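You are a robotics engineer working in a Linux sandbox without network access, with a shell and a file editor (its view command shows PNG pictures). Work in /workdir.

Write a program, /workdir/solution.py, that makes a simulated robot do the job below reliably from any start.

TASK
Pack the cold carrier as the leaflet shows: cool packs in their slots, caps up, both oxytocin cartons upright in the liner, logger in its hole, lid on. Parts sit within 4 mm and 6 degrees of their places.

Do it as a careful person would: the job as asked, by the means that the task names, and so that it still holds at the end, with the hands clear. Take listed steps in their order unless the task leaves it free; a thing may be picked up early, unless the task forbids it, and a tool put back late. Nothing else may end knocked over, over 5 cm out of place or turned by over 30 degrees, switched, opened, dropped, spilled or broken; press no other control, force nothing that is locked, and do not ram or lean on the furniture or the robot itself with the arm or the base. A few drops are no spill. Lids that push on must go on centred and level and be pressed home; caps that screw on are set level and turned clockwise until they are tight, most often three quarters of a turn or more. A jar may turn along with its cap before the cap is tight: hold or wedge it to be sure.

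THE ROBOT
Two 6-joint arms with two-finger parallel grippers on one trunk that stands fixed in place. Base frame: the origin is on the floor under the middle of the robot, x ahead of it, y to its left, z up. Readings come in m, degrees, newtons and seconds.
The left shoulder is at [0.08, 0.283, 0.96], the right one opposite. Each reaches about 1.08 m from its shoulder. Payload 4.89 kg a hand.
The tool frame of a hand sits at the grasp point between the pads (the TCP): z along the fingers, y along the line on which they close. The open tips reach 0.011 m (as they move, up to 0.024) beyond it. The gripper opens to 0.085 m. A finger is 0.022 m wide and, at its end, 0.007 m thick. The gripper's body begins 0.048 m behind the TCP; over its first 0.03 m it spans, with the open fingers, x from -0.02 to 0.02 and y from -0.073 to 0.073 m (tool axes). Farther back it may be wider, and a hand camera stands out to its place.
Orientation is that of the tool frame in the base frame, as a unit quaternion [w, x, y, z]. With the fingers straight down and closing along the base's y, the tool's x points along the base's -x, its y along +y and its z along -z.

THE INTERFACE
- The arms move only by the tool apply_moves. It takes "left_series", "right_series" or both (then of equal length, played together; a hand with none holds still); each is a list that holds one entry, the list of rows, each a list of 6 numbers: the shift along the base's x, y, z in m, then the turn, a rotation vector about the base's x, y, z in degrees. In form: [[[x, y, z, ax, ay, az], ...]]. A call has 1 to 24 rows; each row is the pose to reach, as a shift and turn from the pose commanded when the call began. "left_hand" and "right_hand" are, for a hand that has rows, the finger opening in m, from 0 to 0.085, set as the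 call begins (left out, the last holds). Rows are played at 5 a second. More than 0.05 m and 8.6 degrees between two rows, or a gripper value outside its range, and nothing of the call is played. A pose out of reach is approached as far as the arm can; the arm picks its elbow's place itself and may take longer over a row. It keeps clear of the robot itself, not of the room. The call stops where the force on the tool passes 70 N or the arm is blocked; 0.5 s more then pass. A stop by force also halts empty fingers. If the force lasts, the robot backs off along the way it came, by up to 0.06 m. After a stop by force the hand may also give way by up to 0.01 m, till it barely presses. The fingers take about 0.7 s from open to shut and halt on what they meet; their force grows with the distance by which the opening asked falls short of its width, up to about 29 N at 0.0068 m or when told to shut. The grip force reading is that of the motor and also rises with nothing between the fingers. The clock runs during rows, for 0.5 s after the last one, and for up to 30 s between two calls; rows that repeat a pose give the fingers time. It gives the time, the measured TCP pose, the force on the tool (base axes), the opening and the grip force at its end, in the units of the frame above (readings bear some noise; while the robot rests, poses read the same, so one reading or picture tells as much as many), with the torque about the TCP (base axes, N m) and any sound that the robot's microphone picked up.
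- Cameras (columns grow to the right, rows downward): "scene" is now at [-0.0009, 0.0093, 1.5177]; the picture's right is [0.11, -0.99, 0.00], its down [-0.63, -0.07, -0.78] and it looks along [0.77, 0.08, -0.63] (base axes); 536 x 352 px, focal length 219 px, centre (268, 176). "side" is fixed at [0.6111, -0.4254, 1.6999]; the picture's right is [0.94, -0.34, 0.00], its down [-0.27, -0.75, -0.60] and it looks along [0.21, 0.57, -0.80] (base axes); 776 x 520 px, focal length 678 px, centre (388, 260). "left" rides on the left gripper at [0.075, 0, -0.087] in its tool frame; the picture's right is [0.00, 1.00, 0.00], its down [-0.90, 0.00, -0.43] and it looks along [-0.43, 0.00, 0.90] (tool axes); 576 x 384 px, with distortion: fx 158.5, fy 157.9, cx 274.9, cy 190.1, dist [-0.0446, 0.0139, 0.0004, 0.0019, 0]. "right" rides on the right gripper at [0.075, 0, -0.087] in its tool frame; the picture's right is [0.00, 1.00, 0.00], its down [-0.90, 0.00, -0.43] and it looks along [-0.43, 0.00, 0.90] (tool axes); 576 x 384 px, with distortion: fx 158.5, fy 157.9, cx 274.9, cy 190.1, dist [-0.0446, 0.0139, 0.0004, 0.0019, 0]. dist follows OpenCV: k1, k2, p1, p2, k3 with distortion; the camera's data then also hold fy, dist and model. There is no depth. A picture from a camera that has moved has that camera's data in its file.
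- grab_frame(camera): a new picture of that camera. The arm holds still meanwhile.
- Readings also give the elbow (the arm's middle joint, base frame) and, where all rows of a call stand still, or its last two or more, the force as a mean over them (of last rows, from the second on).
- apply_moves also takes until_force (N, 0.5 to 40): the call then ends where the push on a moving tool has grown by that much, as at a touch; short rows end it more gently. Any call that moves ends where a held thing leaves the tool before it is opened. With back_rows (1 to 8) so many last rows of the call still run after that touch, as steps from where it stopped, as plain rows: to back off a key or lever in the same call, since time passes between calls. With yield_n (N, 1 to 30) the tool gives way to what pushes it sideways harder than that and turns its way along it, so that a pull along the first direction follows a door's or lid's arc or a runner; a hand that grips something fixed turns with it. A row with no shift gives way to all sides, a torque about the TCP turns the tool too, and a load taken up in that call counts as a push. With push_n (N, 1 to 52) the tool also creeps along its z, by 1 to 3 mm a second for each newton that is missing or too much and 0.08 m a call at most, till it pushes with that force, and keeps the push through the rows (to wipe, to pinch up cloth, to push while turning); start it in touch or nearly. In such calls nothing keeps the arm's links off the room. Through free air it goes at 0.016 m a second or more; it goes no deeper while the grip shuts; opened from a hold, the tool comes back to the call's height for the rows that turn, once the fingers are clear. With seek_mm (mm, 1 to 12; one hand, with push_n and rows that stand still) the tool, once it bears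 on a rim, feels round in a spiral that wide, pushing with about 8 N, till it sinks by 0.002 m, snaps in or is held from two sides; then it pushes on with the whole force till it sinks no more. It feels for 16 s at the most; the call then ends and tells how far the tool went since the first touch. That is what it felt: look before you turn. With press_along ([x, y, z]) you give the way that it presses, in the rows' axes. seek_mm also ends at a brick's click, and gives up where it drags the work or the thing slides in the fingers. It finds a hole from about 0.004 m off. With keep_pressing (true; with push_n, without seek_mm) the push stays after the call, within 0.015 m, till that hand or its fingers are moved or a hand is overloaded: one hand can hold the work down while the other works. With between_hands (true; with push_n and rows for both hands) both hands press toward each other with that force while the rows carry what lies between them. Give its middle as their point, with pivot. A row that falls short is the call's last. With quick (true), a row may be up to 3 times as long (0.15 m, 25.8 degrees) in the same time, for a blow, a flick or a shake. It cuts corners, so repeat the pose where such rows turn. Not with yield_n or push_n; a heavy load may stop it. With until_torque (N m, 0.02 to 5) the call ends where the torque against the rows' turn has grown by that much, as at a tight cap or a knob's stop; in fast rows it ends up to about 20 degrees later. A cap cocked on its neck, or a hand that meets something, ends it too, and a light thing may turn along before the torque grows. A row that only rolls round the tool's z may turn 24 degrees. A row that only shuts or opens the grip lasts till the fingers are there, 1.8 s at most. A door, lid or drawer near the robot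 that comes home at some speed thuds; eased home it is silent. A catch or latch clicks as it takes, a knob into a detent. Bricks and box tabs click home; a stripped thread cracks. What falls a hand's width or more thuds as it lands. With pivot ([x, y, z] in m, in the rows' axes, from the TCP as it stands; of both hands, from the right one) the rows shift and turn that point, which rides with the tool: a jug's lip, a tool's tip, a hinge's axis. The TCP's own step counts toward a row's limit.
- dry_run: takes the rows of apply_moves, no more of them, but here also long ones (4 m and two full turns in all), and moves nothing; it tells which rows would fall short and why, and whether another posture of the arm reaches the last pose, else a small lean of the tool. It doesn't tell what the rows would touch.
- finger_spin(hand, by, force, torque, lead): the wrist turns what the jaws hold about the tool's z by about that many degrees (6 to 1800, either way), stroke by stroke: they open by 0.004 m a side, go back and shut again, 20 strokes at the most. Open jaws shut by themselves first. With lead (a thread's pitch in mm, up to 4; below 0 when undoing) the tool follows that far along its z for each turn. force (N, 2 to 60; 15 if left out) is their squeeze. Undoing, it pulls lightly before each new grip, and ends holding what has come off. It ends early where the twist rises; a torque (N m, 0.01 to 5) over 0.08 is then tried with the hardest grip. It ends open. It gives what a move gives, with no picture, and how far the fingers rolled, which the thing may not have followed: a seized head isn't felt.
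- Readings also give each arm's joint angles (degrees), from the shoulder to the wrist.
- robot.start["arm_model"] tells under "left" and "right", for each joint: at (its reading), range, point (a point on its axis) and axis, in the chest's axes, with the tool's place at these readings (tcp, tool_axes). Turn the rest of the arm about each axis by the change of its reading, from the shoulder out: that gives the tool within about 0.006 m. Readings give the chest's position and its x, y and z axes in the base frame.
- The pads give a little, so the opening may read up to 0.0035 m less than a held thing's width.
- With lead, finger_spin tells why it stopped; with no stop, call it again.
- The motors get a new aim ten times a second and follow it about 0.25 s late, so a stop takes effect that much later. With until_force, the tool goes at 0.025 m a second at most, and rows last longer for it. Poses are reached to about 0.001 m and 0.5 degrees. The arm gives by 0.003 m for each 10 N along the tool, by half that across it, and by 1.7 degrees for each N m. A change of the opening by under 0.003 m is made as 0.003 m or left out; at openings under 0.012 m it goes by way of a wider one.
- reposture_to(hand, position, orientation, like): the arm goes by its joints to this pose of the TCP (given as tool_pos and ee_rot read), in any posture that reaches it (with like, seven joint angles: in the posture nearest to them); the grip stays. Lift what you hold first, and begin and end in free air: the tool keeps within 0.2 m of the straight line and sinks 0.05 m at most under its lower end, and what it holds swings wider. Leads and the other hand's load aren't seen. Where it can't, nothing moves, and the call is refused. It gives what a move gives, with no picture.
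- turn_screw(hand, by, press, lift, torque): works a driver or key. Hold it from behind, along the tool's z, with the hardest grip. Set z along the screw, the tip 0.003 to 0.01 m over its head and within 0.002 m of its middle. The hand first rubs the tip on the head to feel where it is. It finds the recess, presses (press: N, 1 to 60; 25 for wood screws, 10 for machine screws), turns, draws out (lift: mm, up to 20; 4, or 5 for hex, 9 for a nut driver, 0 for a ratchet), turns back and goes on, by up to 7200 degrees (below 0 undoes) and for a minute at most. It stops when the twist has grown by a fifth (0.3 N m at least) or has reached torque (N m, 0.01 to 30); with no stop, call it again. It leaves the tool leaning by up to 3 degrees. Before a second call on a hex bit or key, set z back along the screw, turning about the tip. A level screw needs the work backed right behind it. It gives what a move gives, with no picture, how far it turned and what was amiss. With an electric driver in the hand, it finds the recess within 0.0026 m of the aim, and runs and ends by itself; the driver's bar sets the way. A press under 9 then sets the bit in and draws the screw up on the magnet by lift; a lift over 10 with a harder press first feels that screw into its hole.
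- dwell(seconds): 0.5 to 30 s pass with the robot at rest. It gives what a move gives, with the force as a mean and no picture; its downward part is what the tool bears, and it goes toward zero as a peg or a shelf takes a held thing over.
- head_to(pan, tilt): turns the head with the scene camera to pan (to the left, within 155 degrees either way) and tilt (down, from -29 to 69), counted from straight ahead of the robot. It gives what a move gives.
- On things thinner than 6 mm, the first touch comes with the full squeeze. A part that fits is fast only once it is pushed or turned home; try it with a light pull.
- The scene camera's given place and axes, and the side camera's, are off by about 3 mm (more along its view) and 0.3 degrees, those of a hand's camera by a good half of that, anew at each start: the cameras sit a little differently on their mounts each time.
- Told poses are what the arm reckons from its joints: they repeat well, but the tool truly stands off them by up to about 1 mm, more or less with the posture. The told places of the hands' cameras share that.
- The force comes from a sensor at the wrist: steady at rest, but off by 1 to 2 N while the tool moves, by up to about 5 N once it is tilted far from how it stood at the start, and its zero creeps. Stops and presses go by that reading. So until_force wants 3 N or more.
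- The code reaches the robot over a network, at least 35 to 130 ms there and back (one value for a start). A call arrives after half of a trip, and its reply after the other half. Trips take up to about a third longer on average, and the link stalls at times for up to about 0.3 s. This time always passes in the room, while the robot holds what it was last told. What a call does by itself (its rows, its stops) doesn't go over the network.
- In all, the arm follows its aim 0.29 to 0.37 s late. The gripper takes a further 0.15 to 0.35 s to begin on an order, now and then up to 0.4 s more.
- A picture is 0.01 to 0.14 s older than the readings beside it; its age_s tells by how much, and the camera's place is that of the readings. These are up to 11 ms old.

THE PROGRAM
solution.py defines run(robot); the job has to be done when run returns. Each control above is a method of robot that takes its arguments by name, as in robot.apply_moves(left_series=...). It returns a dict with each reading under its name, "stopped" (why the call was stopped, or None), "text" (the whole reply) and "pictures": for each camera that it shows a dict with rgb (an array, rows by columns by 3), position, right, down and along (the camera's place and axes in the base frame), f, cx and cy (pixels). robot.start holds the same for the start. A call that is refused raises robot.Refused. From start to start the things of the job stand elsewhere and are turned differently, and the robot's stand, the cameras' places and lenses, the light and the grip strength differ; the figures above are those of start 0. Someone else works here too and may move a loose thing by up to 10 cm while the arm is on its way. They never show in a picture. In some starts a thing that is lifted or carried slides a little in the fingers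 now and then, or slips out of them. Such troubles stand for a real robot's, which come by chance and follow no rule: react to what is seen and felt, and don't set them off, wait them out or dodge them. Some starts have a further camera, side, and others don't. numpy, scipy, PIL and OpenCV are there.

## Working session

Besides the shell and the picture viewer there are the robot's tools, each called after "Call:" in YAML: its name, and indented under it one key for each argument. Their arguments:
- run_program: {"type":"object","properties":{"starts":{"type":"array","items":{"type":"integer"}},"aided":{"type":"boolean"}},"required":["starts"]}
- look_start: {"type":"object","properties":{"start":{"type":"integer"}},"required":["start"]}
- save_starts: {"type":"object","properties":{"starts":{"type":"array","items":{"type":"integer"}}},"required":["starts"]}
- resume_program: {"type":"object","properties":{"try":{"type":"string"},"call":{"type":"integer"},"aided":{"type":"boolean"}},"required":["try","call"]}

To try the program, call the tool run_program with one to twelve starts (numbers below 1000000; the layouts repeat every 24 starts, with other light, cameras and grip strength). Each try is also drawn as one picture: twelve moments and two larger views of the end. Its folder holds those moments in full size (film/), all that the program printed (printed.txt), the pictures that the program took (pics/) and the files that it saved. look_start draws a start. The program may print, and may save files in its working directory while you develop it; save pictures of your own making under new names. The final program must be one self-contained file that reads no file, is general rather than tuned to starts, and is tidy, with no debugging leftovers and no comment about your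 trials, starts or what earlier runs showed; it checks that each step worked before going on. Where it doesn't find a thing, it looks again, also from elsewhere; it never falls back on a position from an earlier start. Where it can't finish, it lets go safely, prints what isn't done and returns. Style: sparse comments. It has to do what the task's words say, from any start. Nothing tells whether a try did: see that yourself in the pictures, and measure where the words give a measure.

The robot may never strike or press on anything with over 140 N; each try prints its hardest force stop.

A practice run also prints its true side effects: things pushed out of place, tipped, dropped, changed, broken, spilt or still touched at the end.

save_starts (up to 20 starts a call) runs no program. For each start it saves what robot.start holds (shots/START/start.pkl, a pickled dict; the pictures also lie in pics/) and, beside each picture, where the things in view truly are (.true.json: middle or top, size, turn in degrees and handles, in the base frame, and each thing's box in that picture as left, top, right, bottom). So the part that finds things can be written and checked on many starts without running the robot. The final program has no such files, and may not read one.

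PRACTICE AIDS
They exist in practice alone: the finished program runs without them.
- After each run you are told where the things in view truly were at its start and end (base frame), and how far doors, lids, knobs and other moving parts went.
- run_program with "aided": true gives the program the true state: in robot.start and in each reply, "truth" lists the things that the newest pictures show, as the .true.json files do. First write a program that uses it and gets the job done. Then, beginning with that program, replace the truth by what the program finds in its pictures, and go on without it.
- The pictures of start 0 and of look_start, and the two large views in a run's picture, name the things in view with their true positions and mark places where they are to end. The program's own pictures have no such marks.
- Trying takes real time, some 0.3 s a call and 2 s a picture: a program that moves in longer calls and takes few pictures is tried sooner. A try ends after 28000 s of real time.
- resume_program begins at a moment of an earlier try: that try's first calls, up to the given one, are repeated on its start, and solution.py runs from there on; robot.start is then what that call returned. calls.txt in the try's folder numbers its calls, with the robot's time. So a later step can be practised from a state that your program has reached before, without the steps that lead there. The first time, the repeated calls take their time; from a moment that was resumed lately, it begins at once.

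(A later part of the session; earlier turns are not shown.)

```bash
cd /workdir; python3 - <<'E'
import cv2, numpy as np, pickle
for s in range(24):
    d=pickle.load(open(f'shots/{s}/start.pkl','rb'))
    p=d['pictures']['side']; q=d['pictures']['scene']; l=d['pictures']['left']; r=d['pictures']['right']
    print(s,p['position'],p['f'],q['position'],q['rgb'].shape,l['rgb'].shape,l['f'],l['fy'],l['cx'],l['cy'],l['dist'],r['f'],r['cx'],r['cy'], d['left_ee_rot'], d['right_ee_rot'])
ims=[cv2.imread(f'/workdir/shots/{s}/pics/000_side.png') for s in range(7,13)]
cv2.imwrite('/workdir/view/b.png',np.vstack([np.hstack(ims[0:2]),np.hstack(ims[2:4]),np.hstack(ims[4:6])]))
E
```

```text
0 [ 0.6111 -0.4254  1.6999] 677.7 [-9.0000e-04  9.3000e-03  1.5177e+00] (352, 536, 3) (384, 576, 3) 158.5 157.9 274.9 190.1 [-0.0446  0.0139  0.0004  0.0019  0.    ] 158.5 274.9 190.1 [0.0, 0.0, 1.0, 0.0] [0.0, 0.0, 1.0, 0.0]
1 [ 0.4839 -0.6144  1.4983] 690.9 [-3.0000e-04  4.1000e-03  1.5181e+00] (352, 536, 3) (384, 576, 3) 158.5 157.9 274.9 190.1 [-0.0446  0.0139  0.0004  0.0019  0.    ] 158.5 274.9 190.1 [0.0, 0.0, 1.0, -0.001] [0.0, 0.0, 1.0, 0.0]
2 [ 0.424  -0.931   1.5966] 714.3 [-9.0000e-04  8.9000e-03  1.5176e+00] (352, 536, 3) (384, 576, 3) 158.5 157.9 274.9 190.1 [-0.0446  0.0139  0.0004  0.0019  0.    ] 158.5 274.9 190.1 [-0.001, 0.0, 1.0, 0.0] [-0.001, -0.001, 1.0, -0.001]
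3 [0.5102 0.5165 1.7354] 714.3 [ 0.0025 -0.014   1.5289] (352, 536, 3) (384, 576, 3) 158.5 157.9 274.9 190.1 [-0.0446  0.0139  0.0004  0.0019  0.    ] 158.5 274.9 190.1 [0.0, 0.0, 1.0, 0.0] [0.0, 0.0, 1.0, 0.0]
4 [ 0.4889 -0.5252  1.6017] 714.3 [-2.0000e-04  7.3000e-03  1.5188e+00] (352, 536, 3) (384, 576, 3) 158.5 157.9 274.9 190.1 [-0.0446  0.0139  0.0004  0.0019  0.    ] 158.5 274.9 190.1 [0.0, 0.0, 1.0, 0.0] [0.001, 0.0, 1.0, 0.0]
5 [ 0.5947 -0.48    1.6775] 700.9 [0.0029 0.0092 1.5278] (352, 536, 3) (384, 576, 3) 158.5 157.9 274.9 190.1 [-0.0446  0.0139  0.0004  0.0019  0.    ] 158.5 274.9 190.1 [0.0, 0.0, 1.0, 0.0] [0.001, 0.0, 1.0, 0.0]
6 [0.4931 0.578  1.748 ] 714.3 [-4.000e-04  4.800e-03  1.518e+00] (352, 536, 3) (384, 576, 3) 158.5 157.9 274.9 190.1 [-0.0446  0.0139  0.0004  0.0019  0.    ] 158.5 274.9 190.1 [0.0, 0.0, 1.0, 0.0] [0.0, 0.0, 1.0, 0.0]
7 [0.6564 0.5828 1.6957] 714.3 [-9.0000e-04 -1.7000e-03  1.5164e+00] (352, 536, 3) (384, 576, 3) 158.5 157.9 274.9 190.1 [-0.0446  0.0139  0.0004  0.0019  0.    ] 158.5 274.9 190.1 [0.0, 0.0, 1.0, 0.0] [0.0, 0.0, 1.0, 0.0]
8 [0.5059 0.521  1.7475] 714.3 [-1.1000e-03  7.5000e-03  1.5169e+00] (352, 536, 3) (384, 576, 3) 158.5 157.9 274.9 190.1 [-0.0446  0.0139  0.0004  0.0019  0.    ] 158.5 274.9 190.1 [0.0, 0.0, 1.0, 0.0] [0.0, 0.001, 1.0, 0.001]
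9 [0.6674 0.7601 1.4521] 714.3 [-1.0000e-03  5.7000e-03  1.5167e+00] (352, 536, 3) (384, 576, 3) 158.5 157.9 274.9 190.1 [-0.0446  0.0139  0.0004  0.0019  0.    ] 158.5 274.9 190.1 [0.001, 0.0, 1.0, 0.0] [-0.001, 0.001, 1.0, 0.001]
10 [ 0.6186 -0.4255  1.7174] 648.8 [-3.0000e-04  6.2000e-03  1.5183e+00] (352, 536, 3) (384, 576, 3) 158.5 157.9 274.9 190.1 [-0.0446  0.0139  0.0004  0.0019  0.    ] 158.5 274.9 190.1 [0.0, -0.001, 1.0, 0.0] [0.0, 0.0, 1.0, 0.0]
11 [ 0.5717 -0.4151  1.7467] 676.7 [-4.0000e-04  4.1000e-03  1.5179e+00] (352, 536, 3) (384, 576, 3) 158.5 157.9 274.9 190.1 [-0.0446  0.0139  0.0004  0.0019  0.    ] 158.5 274.9 190.1 [0.0, 0.0, 1.0, 0.0] [0.0, 0.0, 1.0, 0.0]
12 [ 0.5643 -0.3965  1.7115] 647.5 [ 8.0000e-04 -1.0000e-03  1.5203e+00] (352, 536, 3) (384, 576, 3) 158.5 157.9 274.9 190.1 [-0.0446  0.0139  0.0004  0.0019  0.    ] 158.5 274.9 190.1 [0.001, 0.0, 1.0, -0.001] [0.0, 0.0, 1.0, 0.0]
13 [0.5055 0.7245 1.4697] 714.3 [-6.0000e-04  5.6000e-03  1.5177e+00] (352, 536, 3) (384, 576, 3) 158.5 157.9 274.9 190.1 [-0.0446  0.0139  0.0004  0.0019  0.    ] 158.5 274.9 190.1 [0.0, 0.0, 1.0, 0.0] [0.0, 0.0, 1.0, 0.0]
14 [ 0.5934 -0.4267  1.7395] 585.9 [-1.1000e-03 -6.0000e-04  1.5162e+00] (352, 536, 3) (384, 576, 3) 158.5 157.9 274.9 190.1 [-0.0446  0.0139  0.0004  0.0019  0.    ] 158.5 274.9 190.1 [0.001, 0.0, 1.0, 0.0] [0.0, 0.001, 1.0, 0.0]
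15 [0.4875 0.7229 1.9611] 714.3 [1.1000e-03 1.5700e-02 1.5252e+00] (352, 536, 3) (384, 576, 3) 158.5 157.9 274.9 190.1 [-0.0446  0.0139  0.0004  0.0019  0.    ] 158.5 274.9 190.1 [-0.001, -0.003, 1.0, -0.003] [0.0, 0.0, 1.0, -0.001]
16 [ 0.4552 -0.5764  1.5151] 688.3 [-9.0000e-04  6.7000e-03  1.5172e+00] (352, 536, 3) (384, 576, 3) 158.5 157.9 274.9 190.1 [-0.0446  0.0139  0.0004  0.0019  0.    ] 158.5 274.9 190.1 [0.0, 0.001, 1.0, 0.0] [0.002, 0.001, 1.0, 0.0]
17 [0.6316 0.4944 1.7262] 714.3 [ 1.2000e-03 -1.2300e-02  1.5239e+00] (352, 536, 3) (384, 576, 3) 158.5 157.9 274.9 190.1 [-0.0446  0.0139  0.0004  0.0019  0.    ] 158.5 274.9 190.1 [0.0, 0.0, 1.0, 0.0] [0.0, 0.0, 1.0, 0.0]
18 [ 0.5106 -0.6266  1.4793] 714.3 [-4.0000e-04  4.9000e-03  1.5177e+00] (352, 536, 3) (384, 576, 3) 158.5 157.9 274.9 190.1 [-0.0446  0.0139  0.0004  0.0019  0.    ] 158.5 274.9 190.1 [0.0, -0.001, 1.0, 0.0] [0.0, 0.0, 1.0, 0.0]
19 [ 0.5371 -0.599   1.4704] 714.3 [-7.0000e-04  6.1000e-03  1.5174e+00] (352, 536, 3) (384, 576, 3) 158.5 157.9 274.9 190.1 [-0.0446  0.0139  0.0004  0.0019  0.    ] 158.5 274.9 190.1 [0.0, 0.001, 1.0, 0.002] [0.001, 0.0, 1.0, 0.0]
20 [ 0.3574 -0.8053  1.7604] 714.3 [-6.0000e-04  7.0000e-04  1.5171e+00] (352, 536, 3) (384, 576, 3) 158.5 157.9 274.9 190.1 [-0.0446  0.0139  0.0004  0.0019  0.    ] 158.5 274.9 190.1 [0.0, 0.0, 1.0, 0.0] [-0.001, 0.0, 1.0, 0.0]
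21 [0.6269 0.6833 1.6134] 714.3 [-2.0000e-04  3.0000e-03  1.5183e+00] (352, 536, 3) (384, 576, 3) 158.5 157.9 274.9 190.1 [-0.0446  0.0139  0.0004  0.0019  0.    ] 158.5 274.9 190.1 [0.001, 0.0, 1.0, 0.0] [0.001, 0.0, 1.0, 0.001]
22 [ 0.5445 -0.5583  1.6329] 714.3 [-0.0023  0.0116  1.5152] (352, 536, 3) (384, 576, 3) 158.5 157.9 274.9 190.1 [-0.0446  0.0139  0.0004  0.0019  0.    ] 158.5 274.9 190.1 [-0.001, -0.001, 1.0, 0.001] [0.0, 0.001, 1.0, 0.0]
23 [ 0.5357 -0.5587  1.591 ] 662.0 [0.0027 0.0122 1.5287] (352, 536, 3) (384, 576, 3) 158.5 157.9 274.9 190.1 [-0.0446  0.0139  0.0004  0.0019  0.    ] 158.5 274.9 190.1 [-0.004, -0.001, 1.0, -0.002] [0.0, 0.0, 1.0, 0.0]
```

View /workdir/view/b.png

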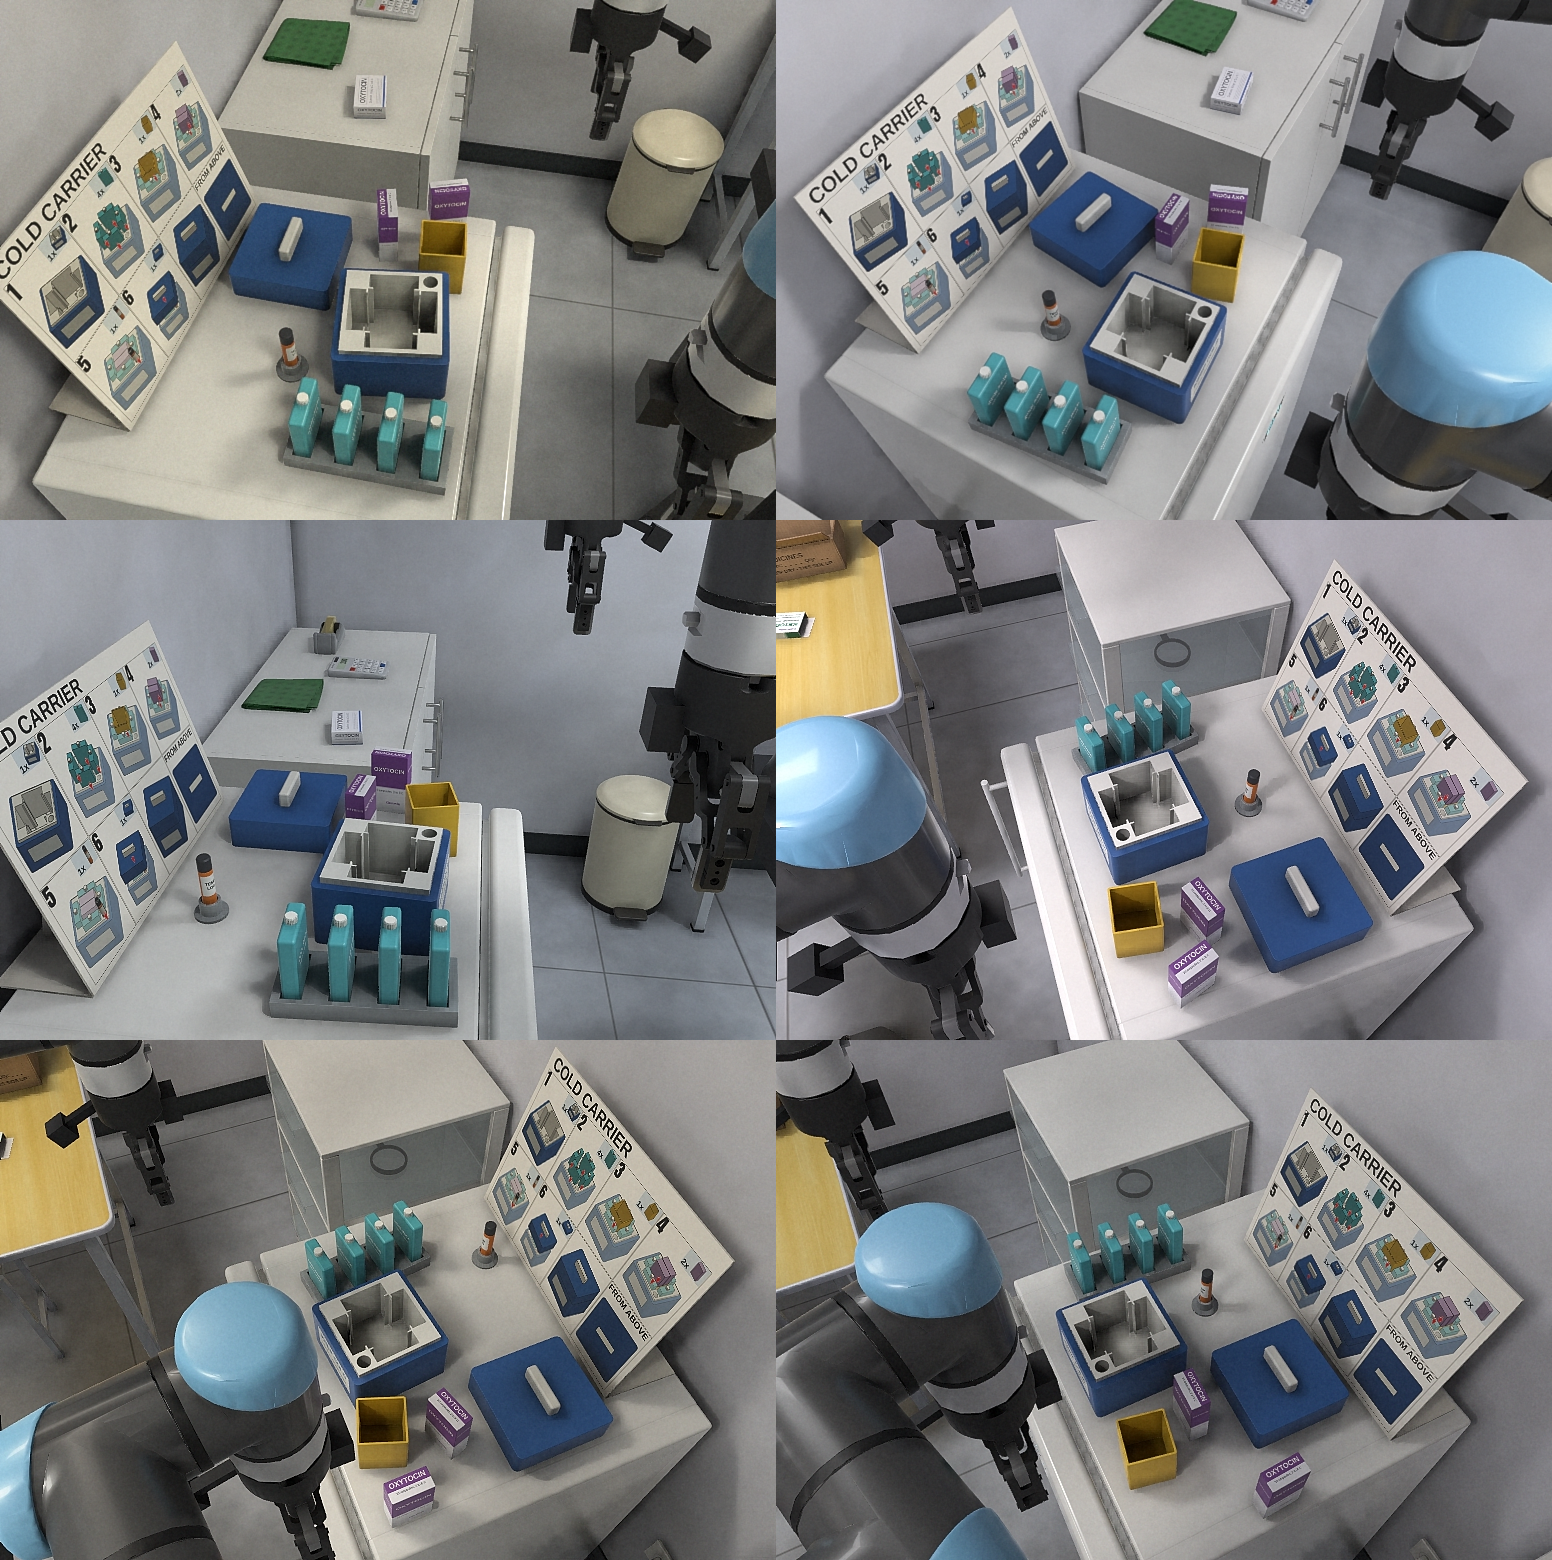

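View /workdir/runs/003_start3/pics/000_side.png

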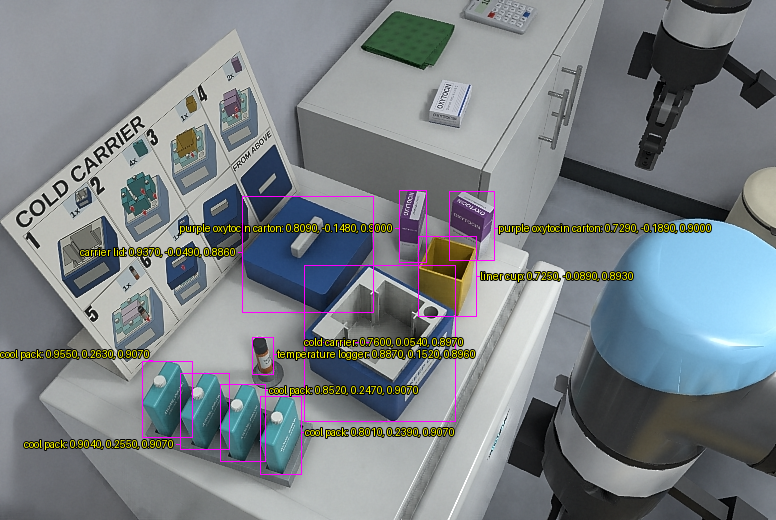

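```bash
cd /workdir; python3 - <<'E'
import cv2, numpy as np
ims=[cv2.imread(f'/workdir/shots/{s}/pics/000_scene.png') for s in range(0,9)]
cv2.imwrite('/workdir/view/b.png',np.vstack([np.hstack(ims[0:3]),np.hstack(ims[3:6]),np.hstack(ims[6:9])]))
ims=[cv2.imread(f'/workdir/shots/{s}/pics/000_{c}.png') for s in range(0,3) for c in('left','right')]
cv2.imwrite('/workdir/view/a.png',np.vstack([np.hstack(ims[0:2]),np.hstack(ims[2:4]),np.hstack(ims[4:6])]))
E
```

```text
(no output)
```

View /workdir/view/b.png

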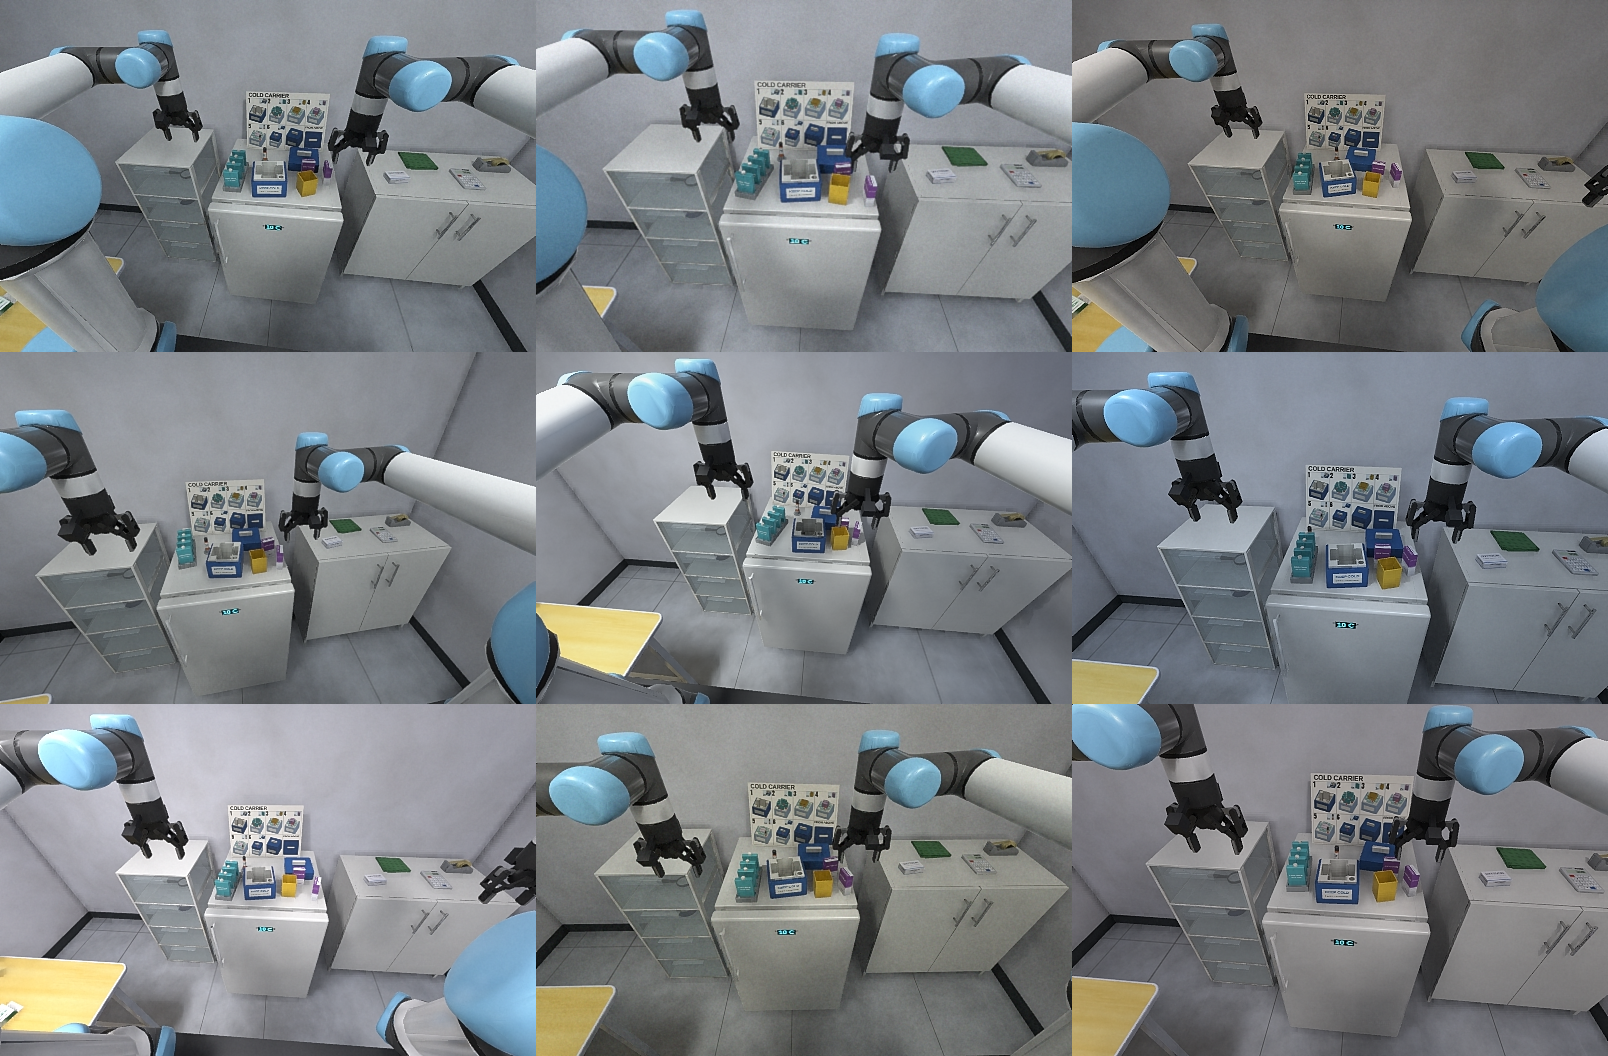

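View /workdir/view/a.png

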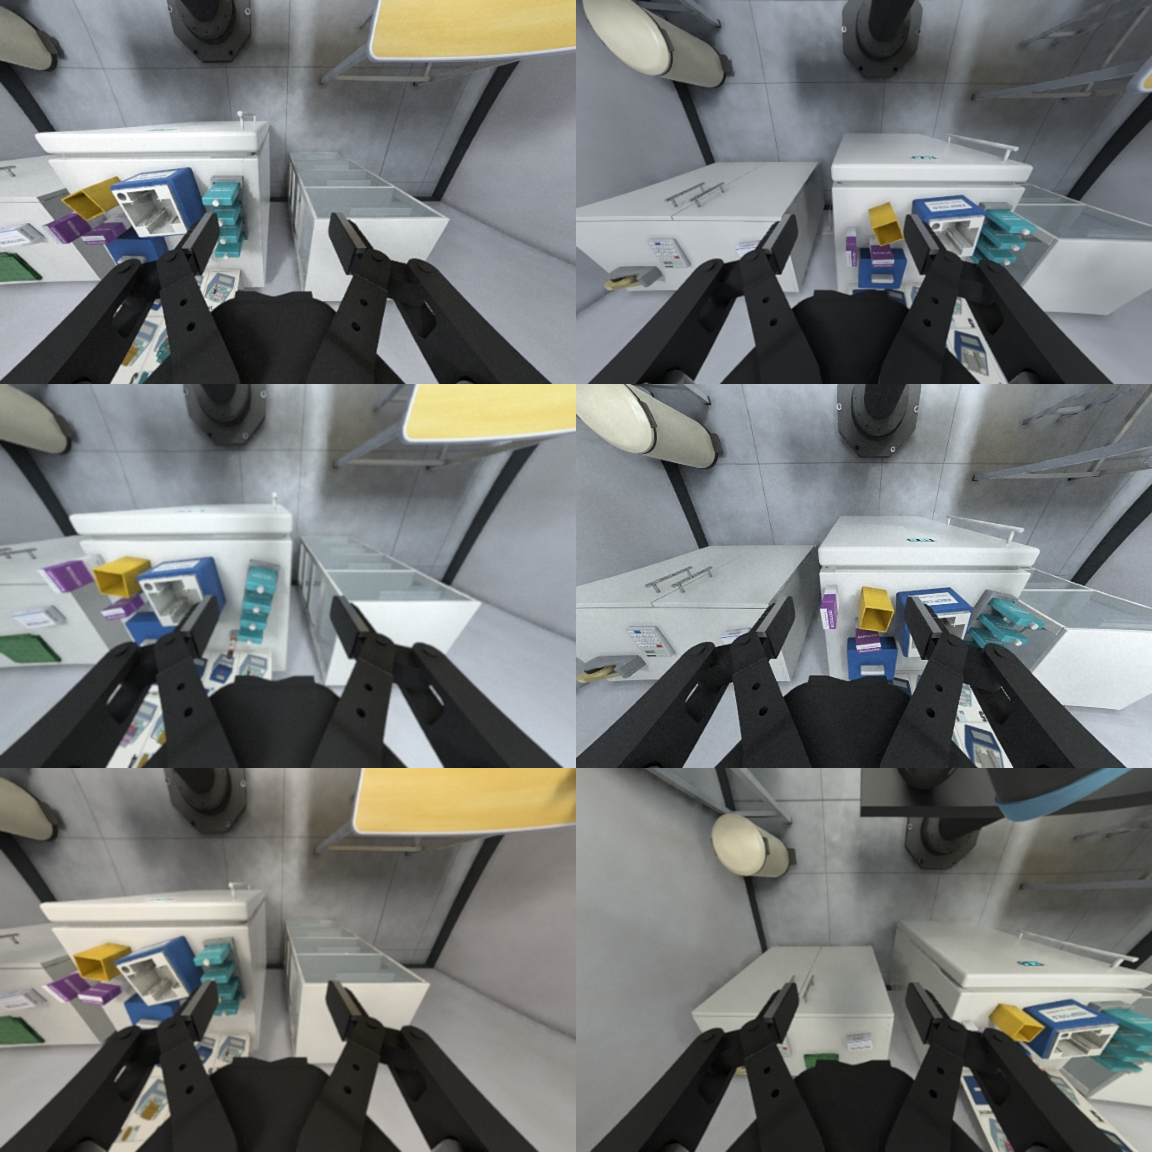

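```bash
cd /workdir; cat > leaf.py <<'E'
import cv2, numpy as np, pickle
def cam(s,c='side'):
    return pickle.load(open(f'shots/{s}/start.pkl','rb'))['pictures'][c]
def ray(p,u,v):
    d=p['along']+p['right']*(u-p['cx'])/p['f']+p['down']*(v-p['cy'])/p['f']; return d/np.linalg.norm(d)
def tri(obs):
    A=np.zeros((3,3));b=np.zeros(3)
    for p,u,v in obs:
        d=ray(p,u,v);M=np.eye(3)-np.outer(d,d);A+=M;b+=M@p['position']
    X=np.linalg.solve(A,b); return X,[np.round(proj(p,X)-[u,v],1) for p,u,v in obs]
def proj(p,X):
    d=X-p['position']; return np.stack([d@p['right'],d@p['down']],-1)/(d@p['along'])[...,None]*p['f']+[p['cx'],p['cy']]
c0,c3,c4,c6,c10,c8=[cam(s) for s in (0,3,4,6,10,8)]
TL=tri([(c0,565.5,33.8),(c3,1,219),(c4,550,20),(c6,1,230)]);print(TL)
TR=tri([(c4,753,180),(c3,236,30),(c6,202,33),(c10,752,262)]);print(TR)
BL=tri([(c0,489.5,196),(c3,128,380),(c6,131,383)]);print(BL)
BR=tri([(c0,631,410),(c4,627,371),(c10,615,394)]);print(BR)
TL,TR,BL,BR=TL[0],TR[0],BL[0],BR[0]
W,H=1600,1280
dst=np.float32([[0,0],[W,0],[0,H],[W,H]])
ims=[]
for s in range(24):
    p=cam(s); src=np.float32(proj(p,np.array([TL,TR,BL,BR])))
    M=cv2.getPerspectiveTransform(src,dst)
    ims.append(cv2.warpPerspective(p['rgb'][...,::-1].copy(),M,(W,H),flags=cv2.INTER_CUBIC))
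ref=cv2.GaussianBlur(cv2.cvtColor(ims[12],cv2.COLOR_BGR2GRAY),(0,0),3).astype(np.float32)
acc=[]
for s,im in enumerate(ims):
    g=cv2.cvtColor(im,cv2.COLOR_BGR2GRAY).astype(np.float32); Mh=np.eye(3,dtype=np.float32)
    try:
        for sc in (8,4,2):
            S=np.diag([1/sc,1/sc,1]).astype(np.float32)
            cc,m=cv2.findTransformECC(cv2.resize(ref,None,fx=1/sc,fy=1/sc,interpolation=cv2.INTER_AREA),cv2.resize(g,None,fx=1/sc,fy=1/sc,interpolation=cv2.INTER_AREA),(S@Mh@np.linalg.inv(S)).astype(np.float32),cv2.MOTION_HOMOGRAPHY,(3,50,1e-5))
            Mh=np.linalg.inv(S)@m@S
    except Exception as e: print(s,'fail'); continue
    print(s,round(cc,3),np.round(Mh[:2,2],1))
    if cc>0.93: acc.append(cv2.warpPerspective(im,Mh,(W,H),flags=cv2.INTER_CUBIC|cv2.WARP_INVERSE_MAP))
m=np.mean(acc,0).astype(np.float32); m=m+1.5*(m-cv2.GaussianBlur(m,(0,0),4))
cv2.imwrite('view/leaf.png',np.clip(m*1.2,0,255).astype(np.uint8))
E
python3 leaf.py
```

```text
(array([1.12035356, 0.26676951, 1.14618873]), [array([-2.1, -8.4]), array([-11.1,  16.4]), array([1.8, 8.2]), array([ 10.7, -17.6])])
(array([ 1.11569832, -0.14742722,  1.14479114]), [array([20.2,  6.6]), array([-18. ,   6.1]), array([18.9, -6.4]), array([-18.3, -11.9])])
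(array([1.05289439, 0.26260465, 0.83220155]), [array([ 3. , -2.1]), array([-2.6, 14.9]), array([  5.9, -12.1])])
(array([ 0.99258429, -0.18598098,  0.93897352]), [array([-14.4,  -6. ]), array([29.3,  2.7]), array([-12.8,  -1. ])])
0 0.978 [-102.2  -26. ]
1 0.448 [ -38.2 -460.5]
2 0.53 [155.8 -81.7]
3 0.947 [ -56.5 -101.4]
4 0.408 [  51.8 -384.7]
5 0.417 [-13.1 -32.5]
6 0.434 [101.5 -83.9]
7 0.741 [ 86.4 -48.9]
8 0.944 [  -1.7 -136. ]
9 0.518 [ 311.7 -111.1]
10 0.978 [-130.4   -9.3]
11 0.42 [ -40.9 -422. ]
12 0.995 [0. 0.]
13 0.906 [ 59.9 -42.1]
14 0.987 [-192.1   34.1]
15 0.906 [-38.5 -46.6]
16 0.53 [144.4 -86.1]
17 0.527 [ 38.  194.6]
18 0.403 [-219.5 -183.9]
19 0.975 [-32.1 -34.2]
20 0.979 [-198.4   14.5]
21 0.487 [-191.6 -203.7]
22 0.978 [ -3.6 -72.9]
23 0.985 [-59.5   7.5]
```

View /workdir/view/leaf.png

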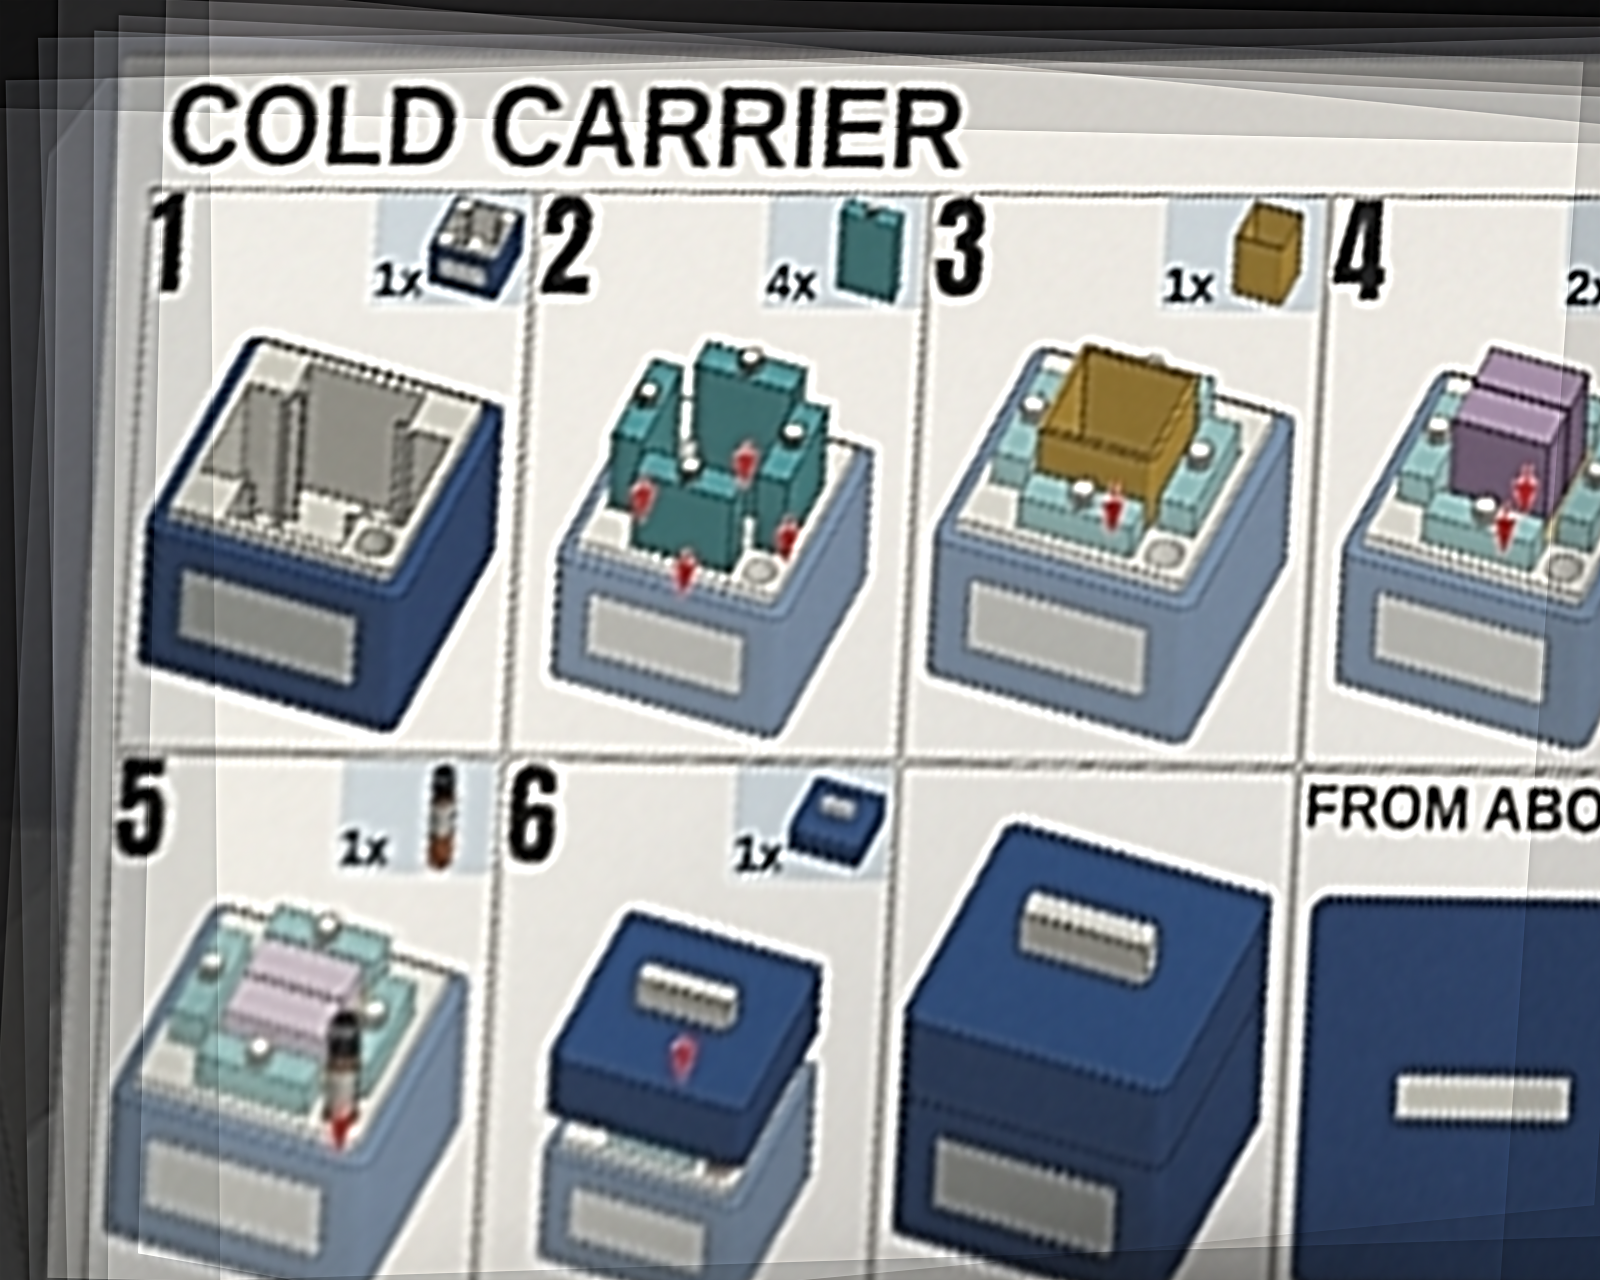

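```bash
cd /workdir; mkdir -p dev; cat > dev/base0.py <<'E'
import pickle, time
import numpy as np, cv2
from scipy.spatial.transform import Rotation as Rot
DOWN=np.diag([-1.,1,-1])
def rz(a): return Rot.from_euler('z',a,degrees=True).as_matrix()
def ry(a): return Rot.from_euler('y',a,degrees=True).as_matrix()
def rx(a): return Rot.from_euler('x',a,degrees=True).as_matrix()
def tool(yaw=0,tilt=0): return rz(yaw)@ry(-tilt)@DOWN
class Bot:
    def __init__(s,robot):
        s.robot=robot; s.r=robot.start; s.cmd={h:s.pose(h) for h in('left','right')}; s.log=[]
        s.truth=robot.start.get('truth')
    def pose(s,h):
        q=s.r[h+'_ee_rot']; return np.array(s.r[h+'_tool_pos']),Rot.from_quat([*q[1:],q[0]]).as_matrix()
    def move(s,h,p=None,R=None,grip=None,step=0.04,hold=0,**kw):
        p0,R0=s.cmd[h]; p=p0 if p is None else np.array(p,float); R=R0 if R is None else R
        rv=Rot.from_matrix(R@R0.T).as_rotvec(degrees=True)
        n=max(1,int(np.ceil(max(np.linalg.norm(p-p0)/step,np.linalg.norm(rv)/8))))
        if n+hold>24:
            s.move(h,(p+p0)/2,Rot.from_rotvec(rv/2,degrees=True).as_matrix()@R0,grip,step,**kw); return s.move(h,p,R,None,step,hold,**kw)
        rows=[[float(v) for v in np.r_[(p-p0),rv]*min(1,(i+1)/n)] for i in range(n+hold)]
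        a={h+'_series':[rows]}
        if grip is not None: a[h+'_hand']=grip
        s.r=s.robot.apply_moves(**a,**kw)
        m=s.pose(h)
        s.cmd[h]=m if s.r['stopped'] else (p,R)
        print(h,'t',s.r['t'],'p',m[0],'err',np.round((m[0]-p)*1e3,1),np.round(Rot.from_matrix(m[1]@R.T).as_rotvec(degrees=True),2),'F',s.r[h+'_wrist_force'],'T',s.r[h+'_wrist_torque'],'w',s.r[h+'_grip_width'],s.r[h+'_grasp_force'],s.r['stopped'])
        return s.r
    def snap(s,c,tag=''):
        r=s.robot.grab_frame(camera=c); p=dict(r['pictures'][c]); p.update(cam=c,tag=tag,truth=r.get('truth'),poses={h:s.pose(h) for h in('left','right')},width={h:s.r[h+'_grip_width'] for h in('left','right')})
        s.log.append(p); return r
    def save(s): pickle.dump(s.log,open('log.pkl','wb'))
E
cat dev/base0.py > solution.py; cat >> solution.py <<'E'
def run(robot):
    import os; print(os.getcwd(), os.listdir('.'), [a for a in dir(robot) if not a.startswith('__')])
    b=Bot(robot); T={}
    for t in b.truth: T.setdefault(t['name'],[]).append(t)
    print(b.truth[0])
    c=np.array(T['cold carrier'][0]['centre'])
    b.move('right',[0.5,-0.4,1.15])
    r=b.move('left',[0.7,0.1,1.1]); print(r['text']); print(r.keys(), r['pictures'].keys() if 'pictures' in r else None)
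    r=b.snap('left'); print(r['text']); print(r.keys()); print(b.r.keys())
    # camera straight down over the carrier at several yaws
    for yaw in (0,-45,-90,45,90):
        R=tool(yaw,0); 
        b.move('left',[c[0],c[1],1.0]-R@np.array([0.05,0,0]),R,hold=1); b.snap('left','carrier')
    for yaw in (0,90):
        R=tool(yaw,0); 
        b.move('left',[c[0],c[1],0.975]-R@np.array([0.045,0,0]),R,hold=1); b.snap('left','carrier')
    b.move('left',[0.7,0.2,1.05],tool(0,0))
    for x in (0.70,0.76,0.82):
        b.move('left',[x,0.24,1.01],tool(0,0)); b.snap('left','packs')
    b.move('left',[0.88,0.125,1.02],tool(0,20)); b.snap('left','logger')
    b.snap('side'); b.snap('scene')
    b.move('left',[0.6,0.36,1.15],tool(0,0))
    for p,t in (([0.72,-0.1,1.05],0),([0.75,-0.08,1.0],0),([0.83,-0.13,1.0],0),([0.9,-0.07,1.02],25)):
        b.move('right',p,tool(0,t)); b.snap('right','right')
    b.snap('side')
    print(robot.dry_run(right_series=[[[0.1,0,0,0,0,0],[0.2,0,0,0,0,0]]]))
    b.save()
E
```

```text
(no output)
```

Call:
run_program:
  starts: [0]
  aided: true

```text
start 0: the program ran to its end; ended at 43 s after 39 calls; force stops 0; side effects: none; picture: runs/004_start0/film.png
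truly, at the start (base frame, m): cold carrier middle [0.738, 0.085, 0.897], turned -84.0 degrees; cool pack middle [0.703, 0.244, 0.907], turned -90.0 degrees; cool pack middle [0.755, 0.243, 0.907], turned -90.0 degrees; cool pack middle [0.807, 0.243, 0.907], turned -90.0 degrees; cool pack middle [0.859, 0.243, 0.907], turned -90.0 degrees; liner cup middle [0.723, -0.078, 0.893], turned -67.0 degrees; purple oxytocin carton middle [0.797, -0.17, 0.9], turned 2.0 degrees; purple oxytocin carton middle [0.815, -0.085, 0.9], turned -87.0 degrees; temperature logger middle [0.919, 0.125, 0.896], turned -118.0 degrees; carrier lid middle [0.932, -0.071, 0.886], turned -92.0 degrees; cool pack stand middle [0.781, 0.243, 0.862], turned -90.0 degrees
truly, at the end (base frame, m): cold carrier middle [0.738, 0.085, 0.897], turned -84.0 degrees; cool pack middle [0.703, 0.244, 0.907], turned -90.0 degrees; cool pack middle [0.755, 0.243, 0.907], turned -90.0 degrees; cool pack middle [0.807, 0.243, 0.907], turned -90.0 degrees; cool pack middle [0.859, 0.243, 0.907], turned -90.0 degrees; liner cup middle [0.723, -0.078, 0.893], turned -67.0 degrees; purple oxytocin carton middle [0.797, -0.17, 0.9], turned 2.0 degrees; purple oxytocin carton middle [0.815, -0.085, 0.9], turned -87.0 degrees; temperature logger middle [0.919, 0.125, 0.896], turned -118.0 degrees; carrier lid middle [0.932, -0.071, 0.886], turned -92.0 degrees; leaflet middle [1.102, 0.032, 0.997], turned -89.0 degrees; logger stand middle [0.919, 0.125, 0.861], turned -118.0 degrees; cool pack stand middle [0.781, 0.243, 0.862], turned -90.0 degrees
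.5  0.6  0.1] [0.11 0.   0.  ] F [-0.4, 0.0, 0.1] T [-0.02, -0.04, 0.0] w 0.0853 0.1 None
right t 42.5 p [ 0.8991 -0.0704  1.0208] err [-0.9 -0.4  0.8] [0.22 0.18 0.05] F [0.6, -1.5, 0.3] T [0.18, 0.08, 0.09] w 0.0853 0.0 None
{'stopped': None, 'text': 'right hand would fall short: row 1, 2 (row 1: joint 3 at its end (1 is at the shoulder); short by 0.026 m and 0.0 degrees; no clear posture reaches the last pose from here)', 'right hand would fall short': 'row 1, 2 (row 1: joint 3 at its end (1 is at the shoulder); short by 0.026 m and 0.0 degrees; no clear posture reaches the last pose from here)', 'truth': [{'name': 'cold carrier', 'centre': [0.738, 0.085, 0.897], 'size': [0.148, 0.148, 0.094], 'yaw': -84.0, 'tilt': 0, 'foot_top_z': [0.85, 0.944]}, {'name': 'cool pack', 'centre': [0.703, 0.244, 0.907], 'size': [0.064, 0.02, 0.106], 'yaw': -90.0, 'tilt': 0, 'foot_top_z': [0.854, 0.96]}, {'name': 'cool pack', 'centre': [0.755, 0.243, 0.907], 'size': [0.064, 0.02, 0.106], 'yaw': -90.0, 'tilt': 0, 'foot_top_z': [0.854, 0.96]}, {'name': 'cool pack', 'centre': [0.807, 0.243, 0.907], 'size': [0.064, 0.02, 0.106], 'yaw': -90.0, 'tilt': 0, 'foot_top_z': [0.854, 0.96]}, {'name': 'cool pack', 'centre': [0.859, 0.243, 0.907], 'size': [0.064, 0.02, 0.106], 'yaw': -90.0, 'tilt': 0, 'foot_top_z': [0.854, 0.96]}, {'name': 'liner cup', 'centre': [0.723, -0.078, 0.893], 'size': [0.066, 0.066, 0.086], 'yaw': -67.0, 'tilt': 0, 'foot_top_z': [0.85, 0.936]}, {'name': 'purple oxytocin carton', 'centre': [0.797, -0.17, 0.9], 'size': [0.057, 0.028, 0.1], 'yaw': 2.0, 'tilt': 0, 'foot_top_z': [0.85, 0.95]}, {'name': 'purple oxytocin carton', 'centre': [0.815, -0.085, 0.9], 'size': [0.057, 0.028, 0.1], 'yaw': -87.0, 'tilt': 0, 'foot_top_z': [0.85, 0.95]}, {'name': 'temperature logger', 'centre':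 [0.919, 0.125, 0.896], 'size': [0.018, 0.018, 0.084], 'yaw': -118.0, 'tilt': 0, 'foot_top_z': [0.854, 0.938]}, {'name': 'carrier lid', 'centre': [0.932, -0.071, 0.886], 'size': [0.148, 0.148, 0.072], 'yaw': -92.0, 'tilt': 0, 'foot_top_z': [0.85, 0.922]}, {'name': 'leaflet', 'centre': [1.102, 0.032, 0.997], 'size': [0.42, 0.121, 0.295], 'yaw': -89.0, 'tilt': 0, 'foot_top_z': [0.85, 1.145]}, {'name': 'logger stand', 'centre': [0.919, 0.125, 0.861], 'size': [0.044, 0.044, 0.022], 'yaw': -118.0, 'tilt': 0, 'foot_top_z': [0.85, 0.872]}, {'name': 'cool pack stand', 'centre': [0.781, 0.243, 0.862], 'size': [0.08, 0.2, 0.024], 'yaw': -90.0, 'tilt': 0, 'foot_top_z': [0.85, 0.874]}], 'pictures': {}}
```

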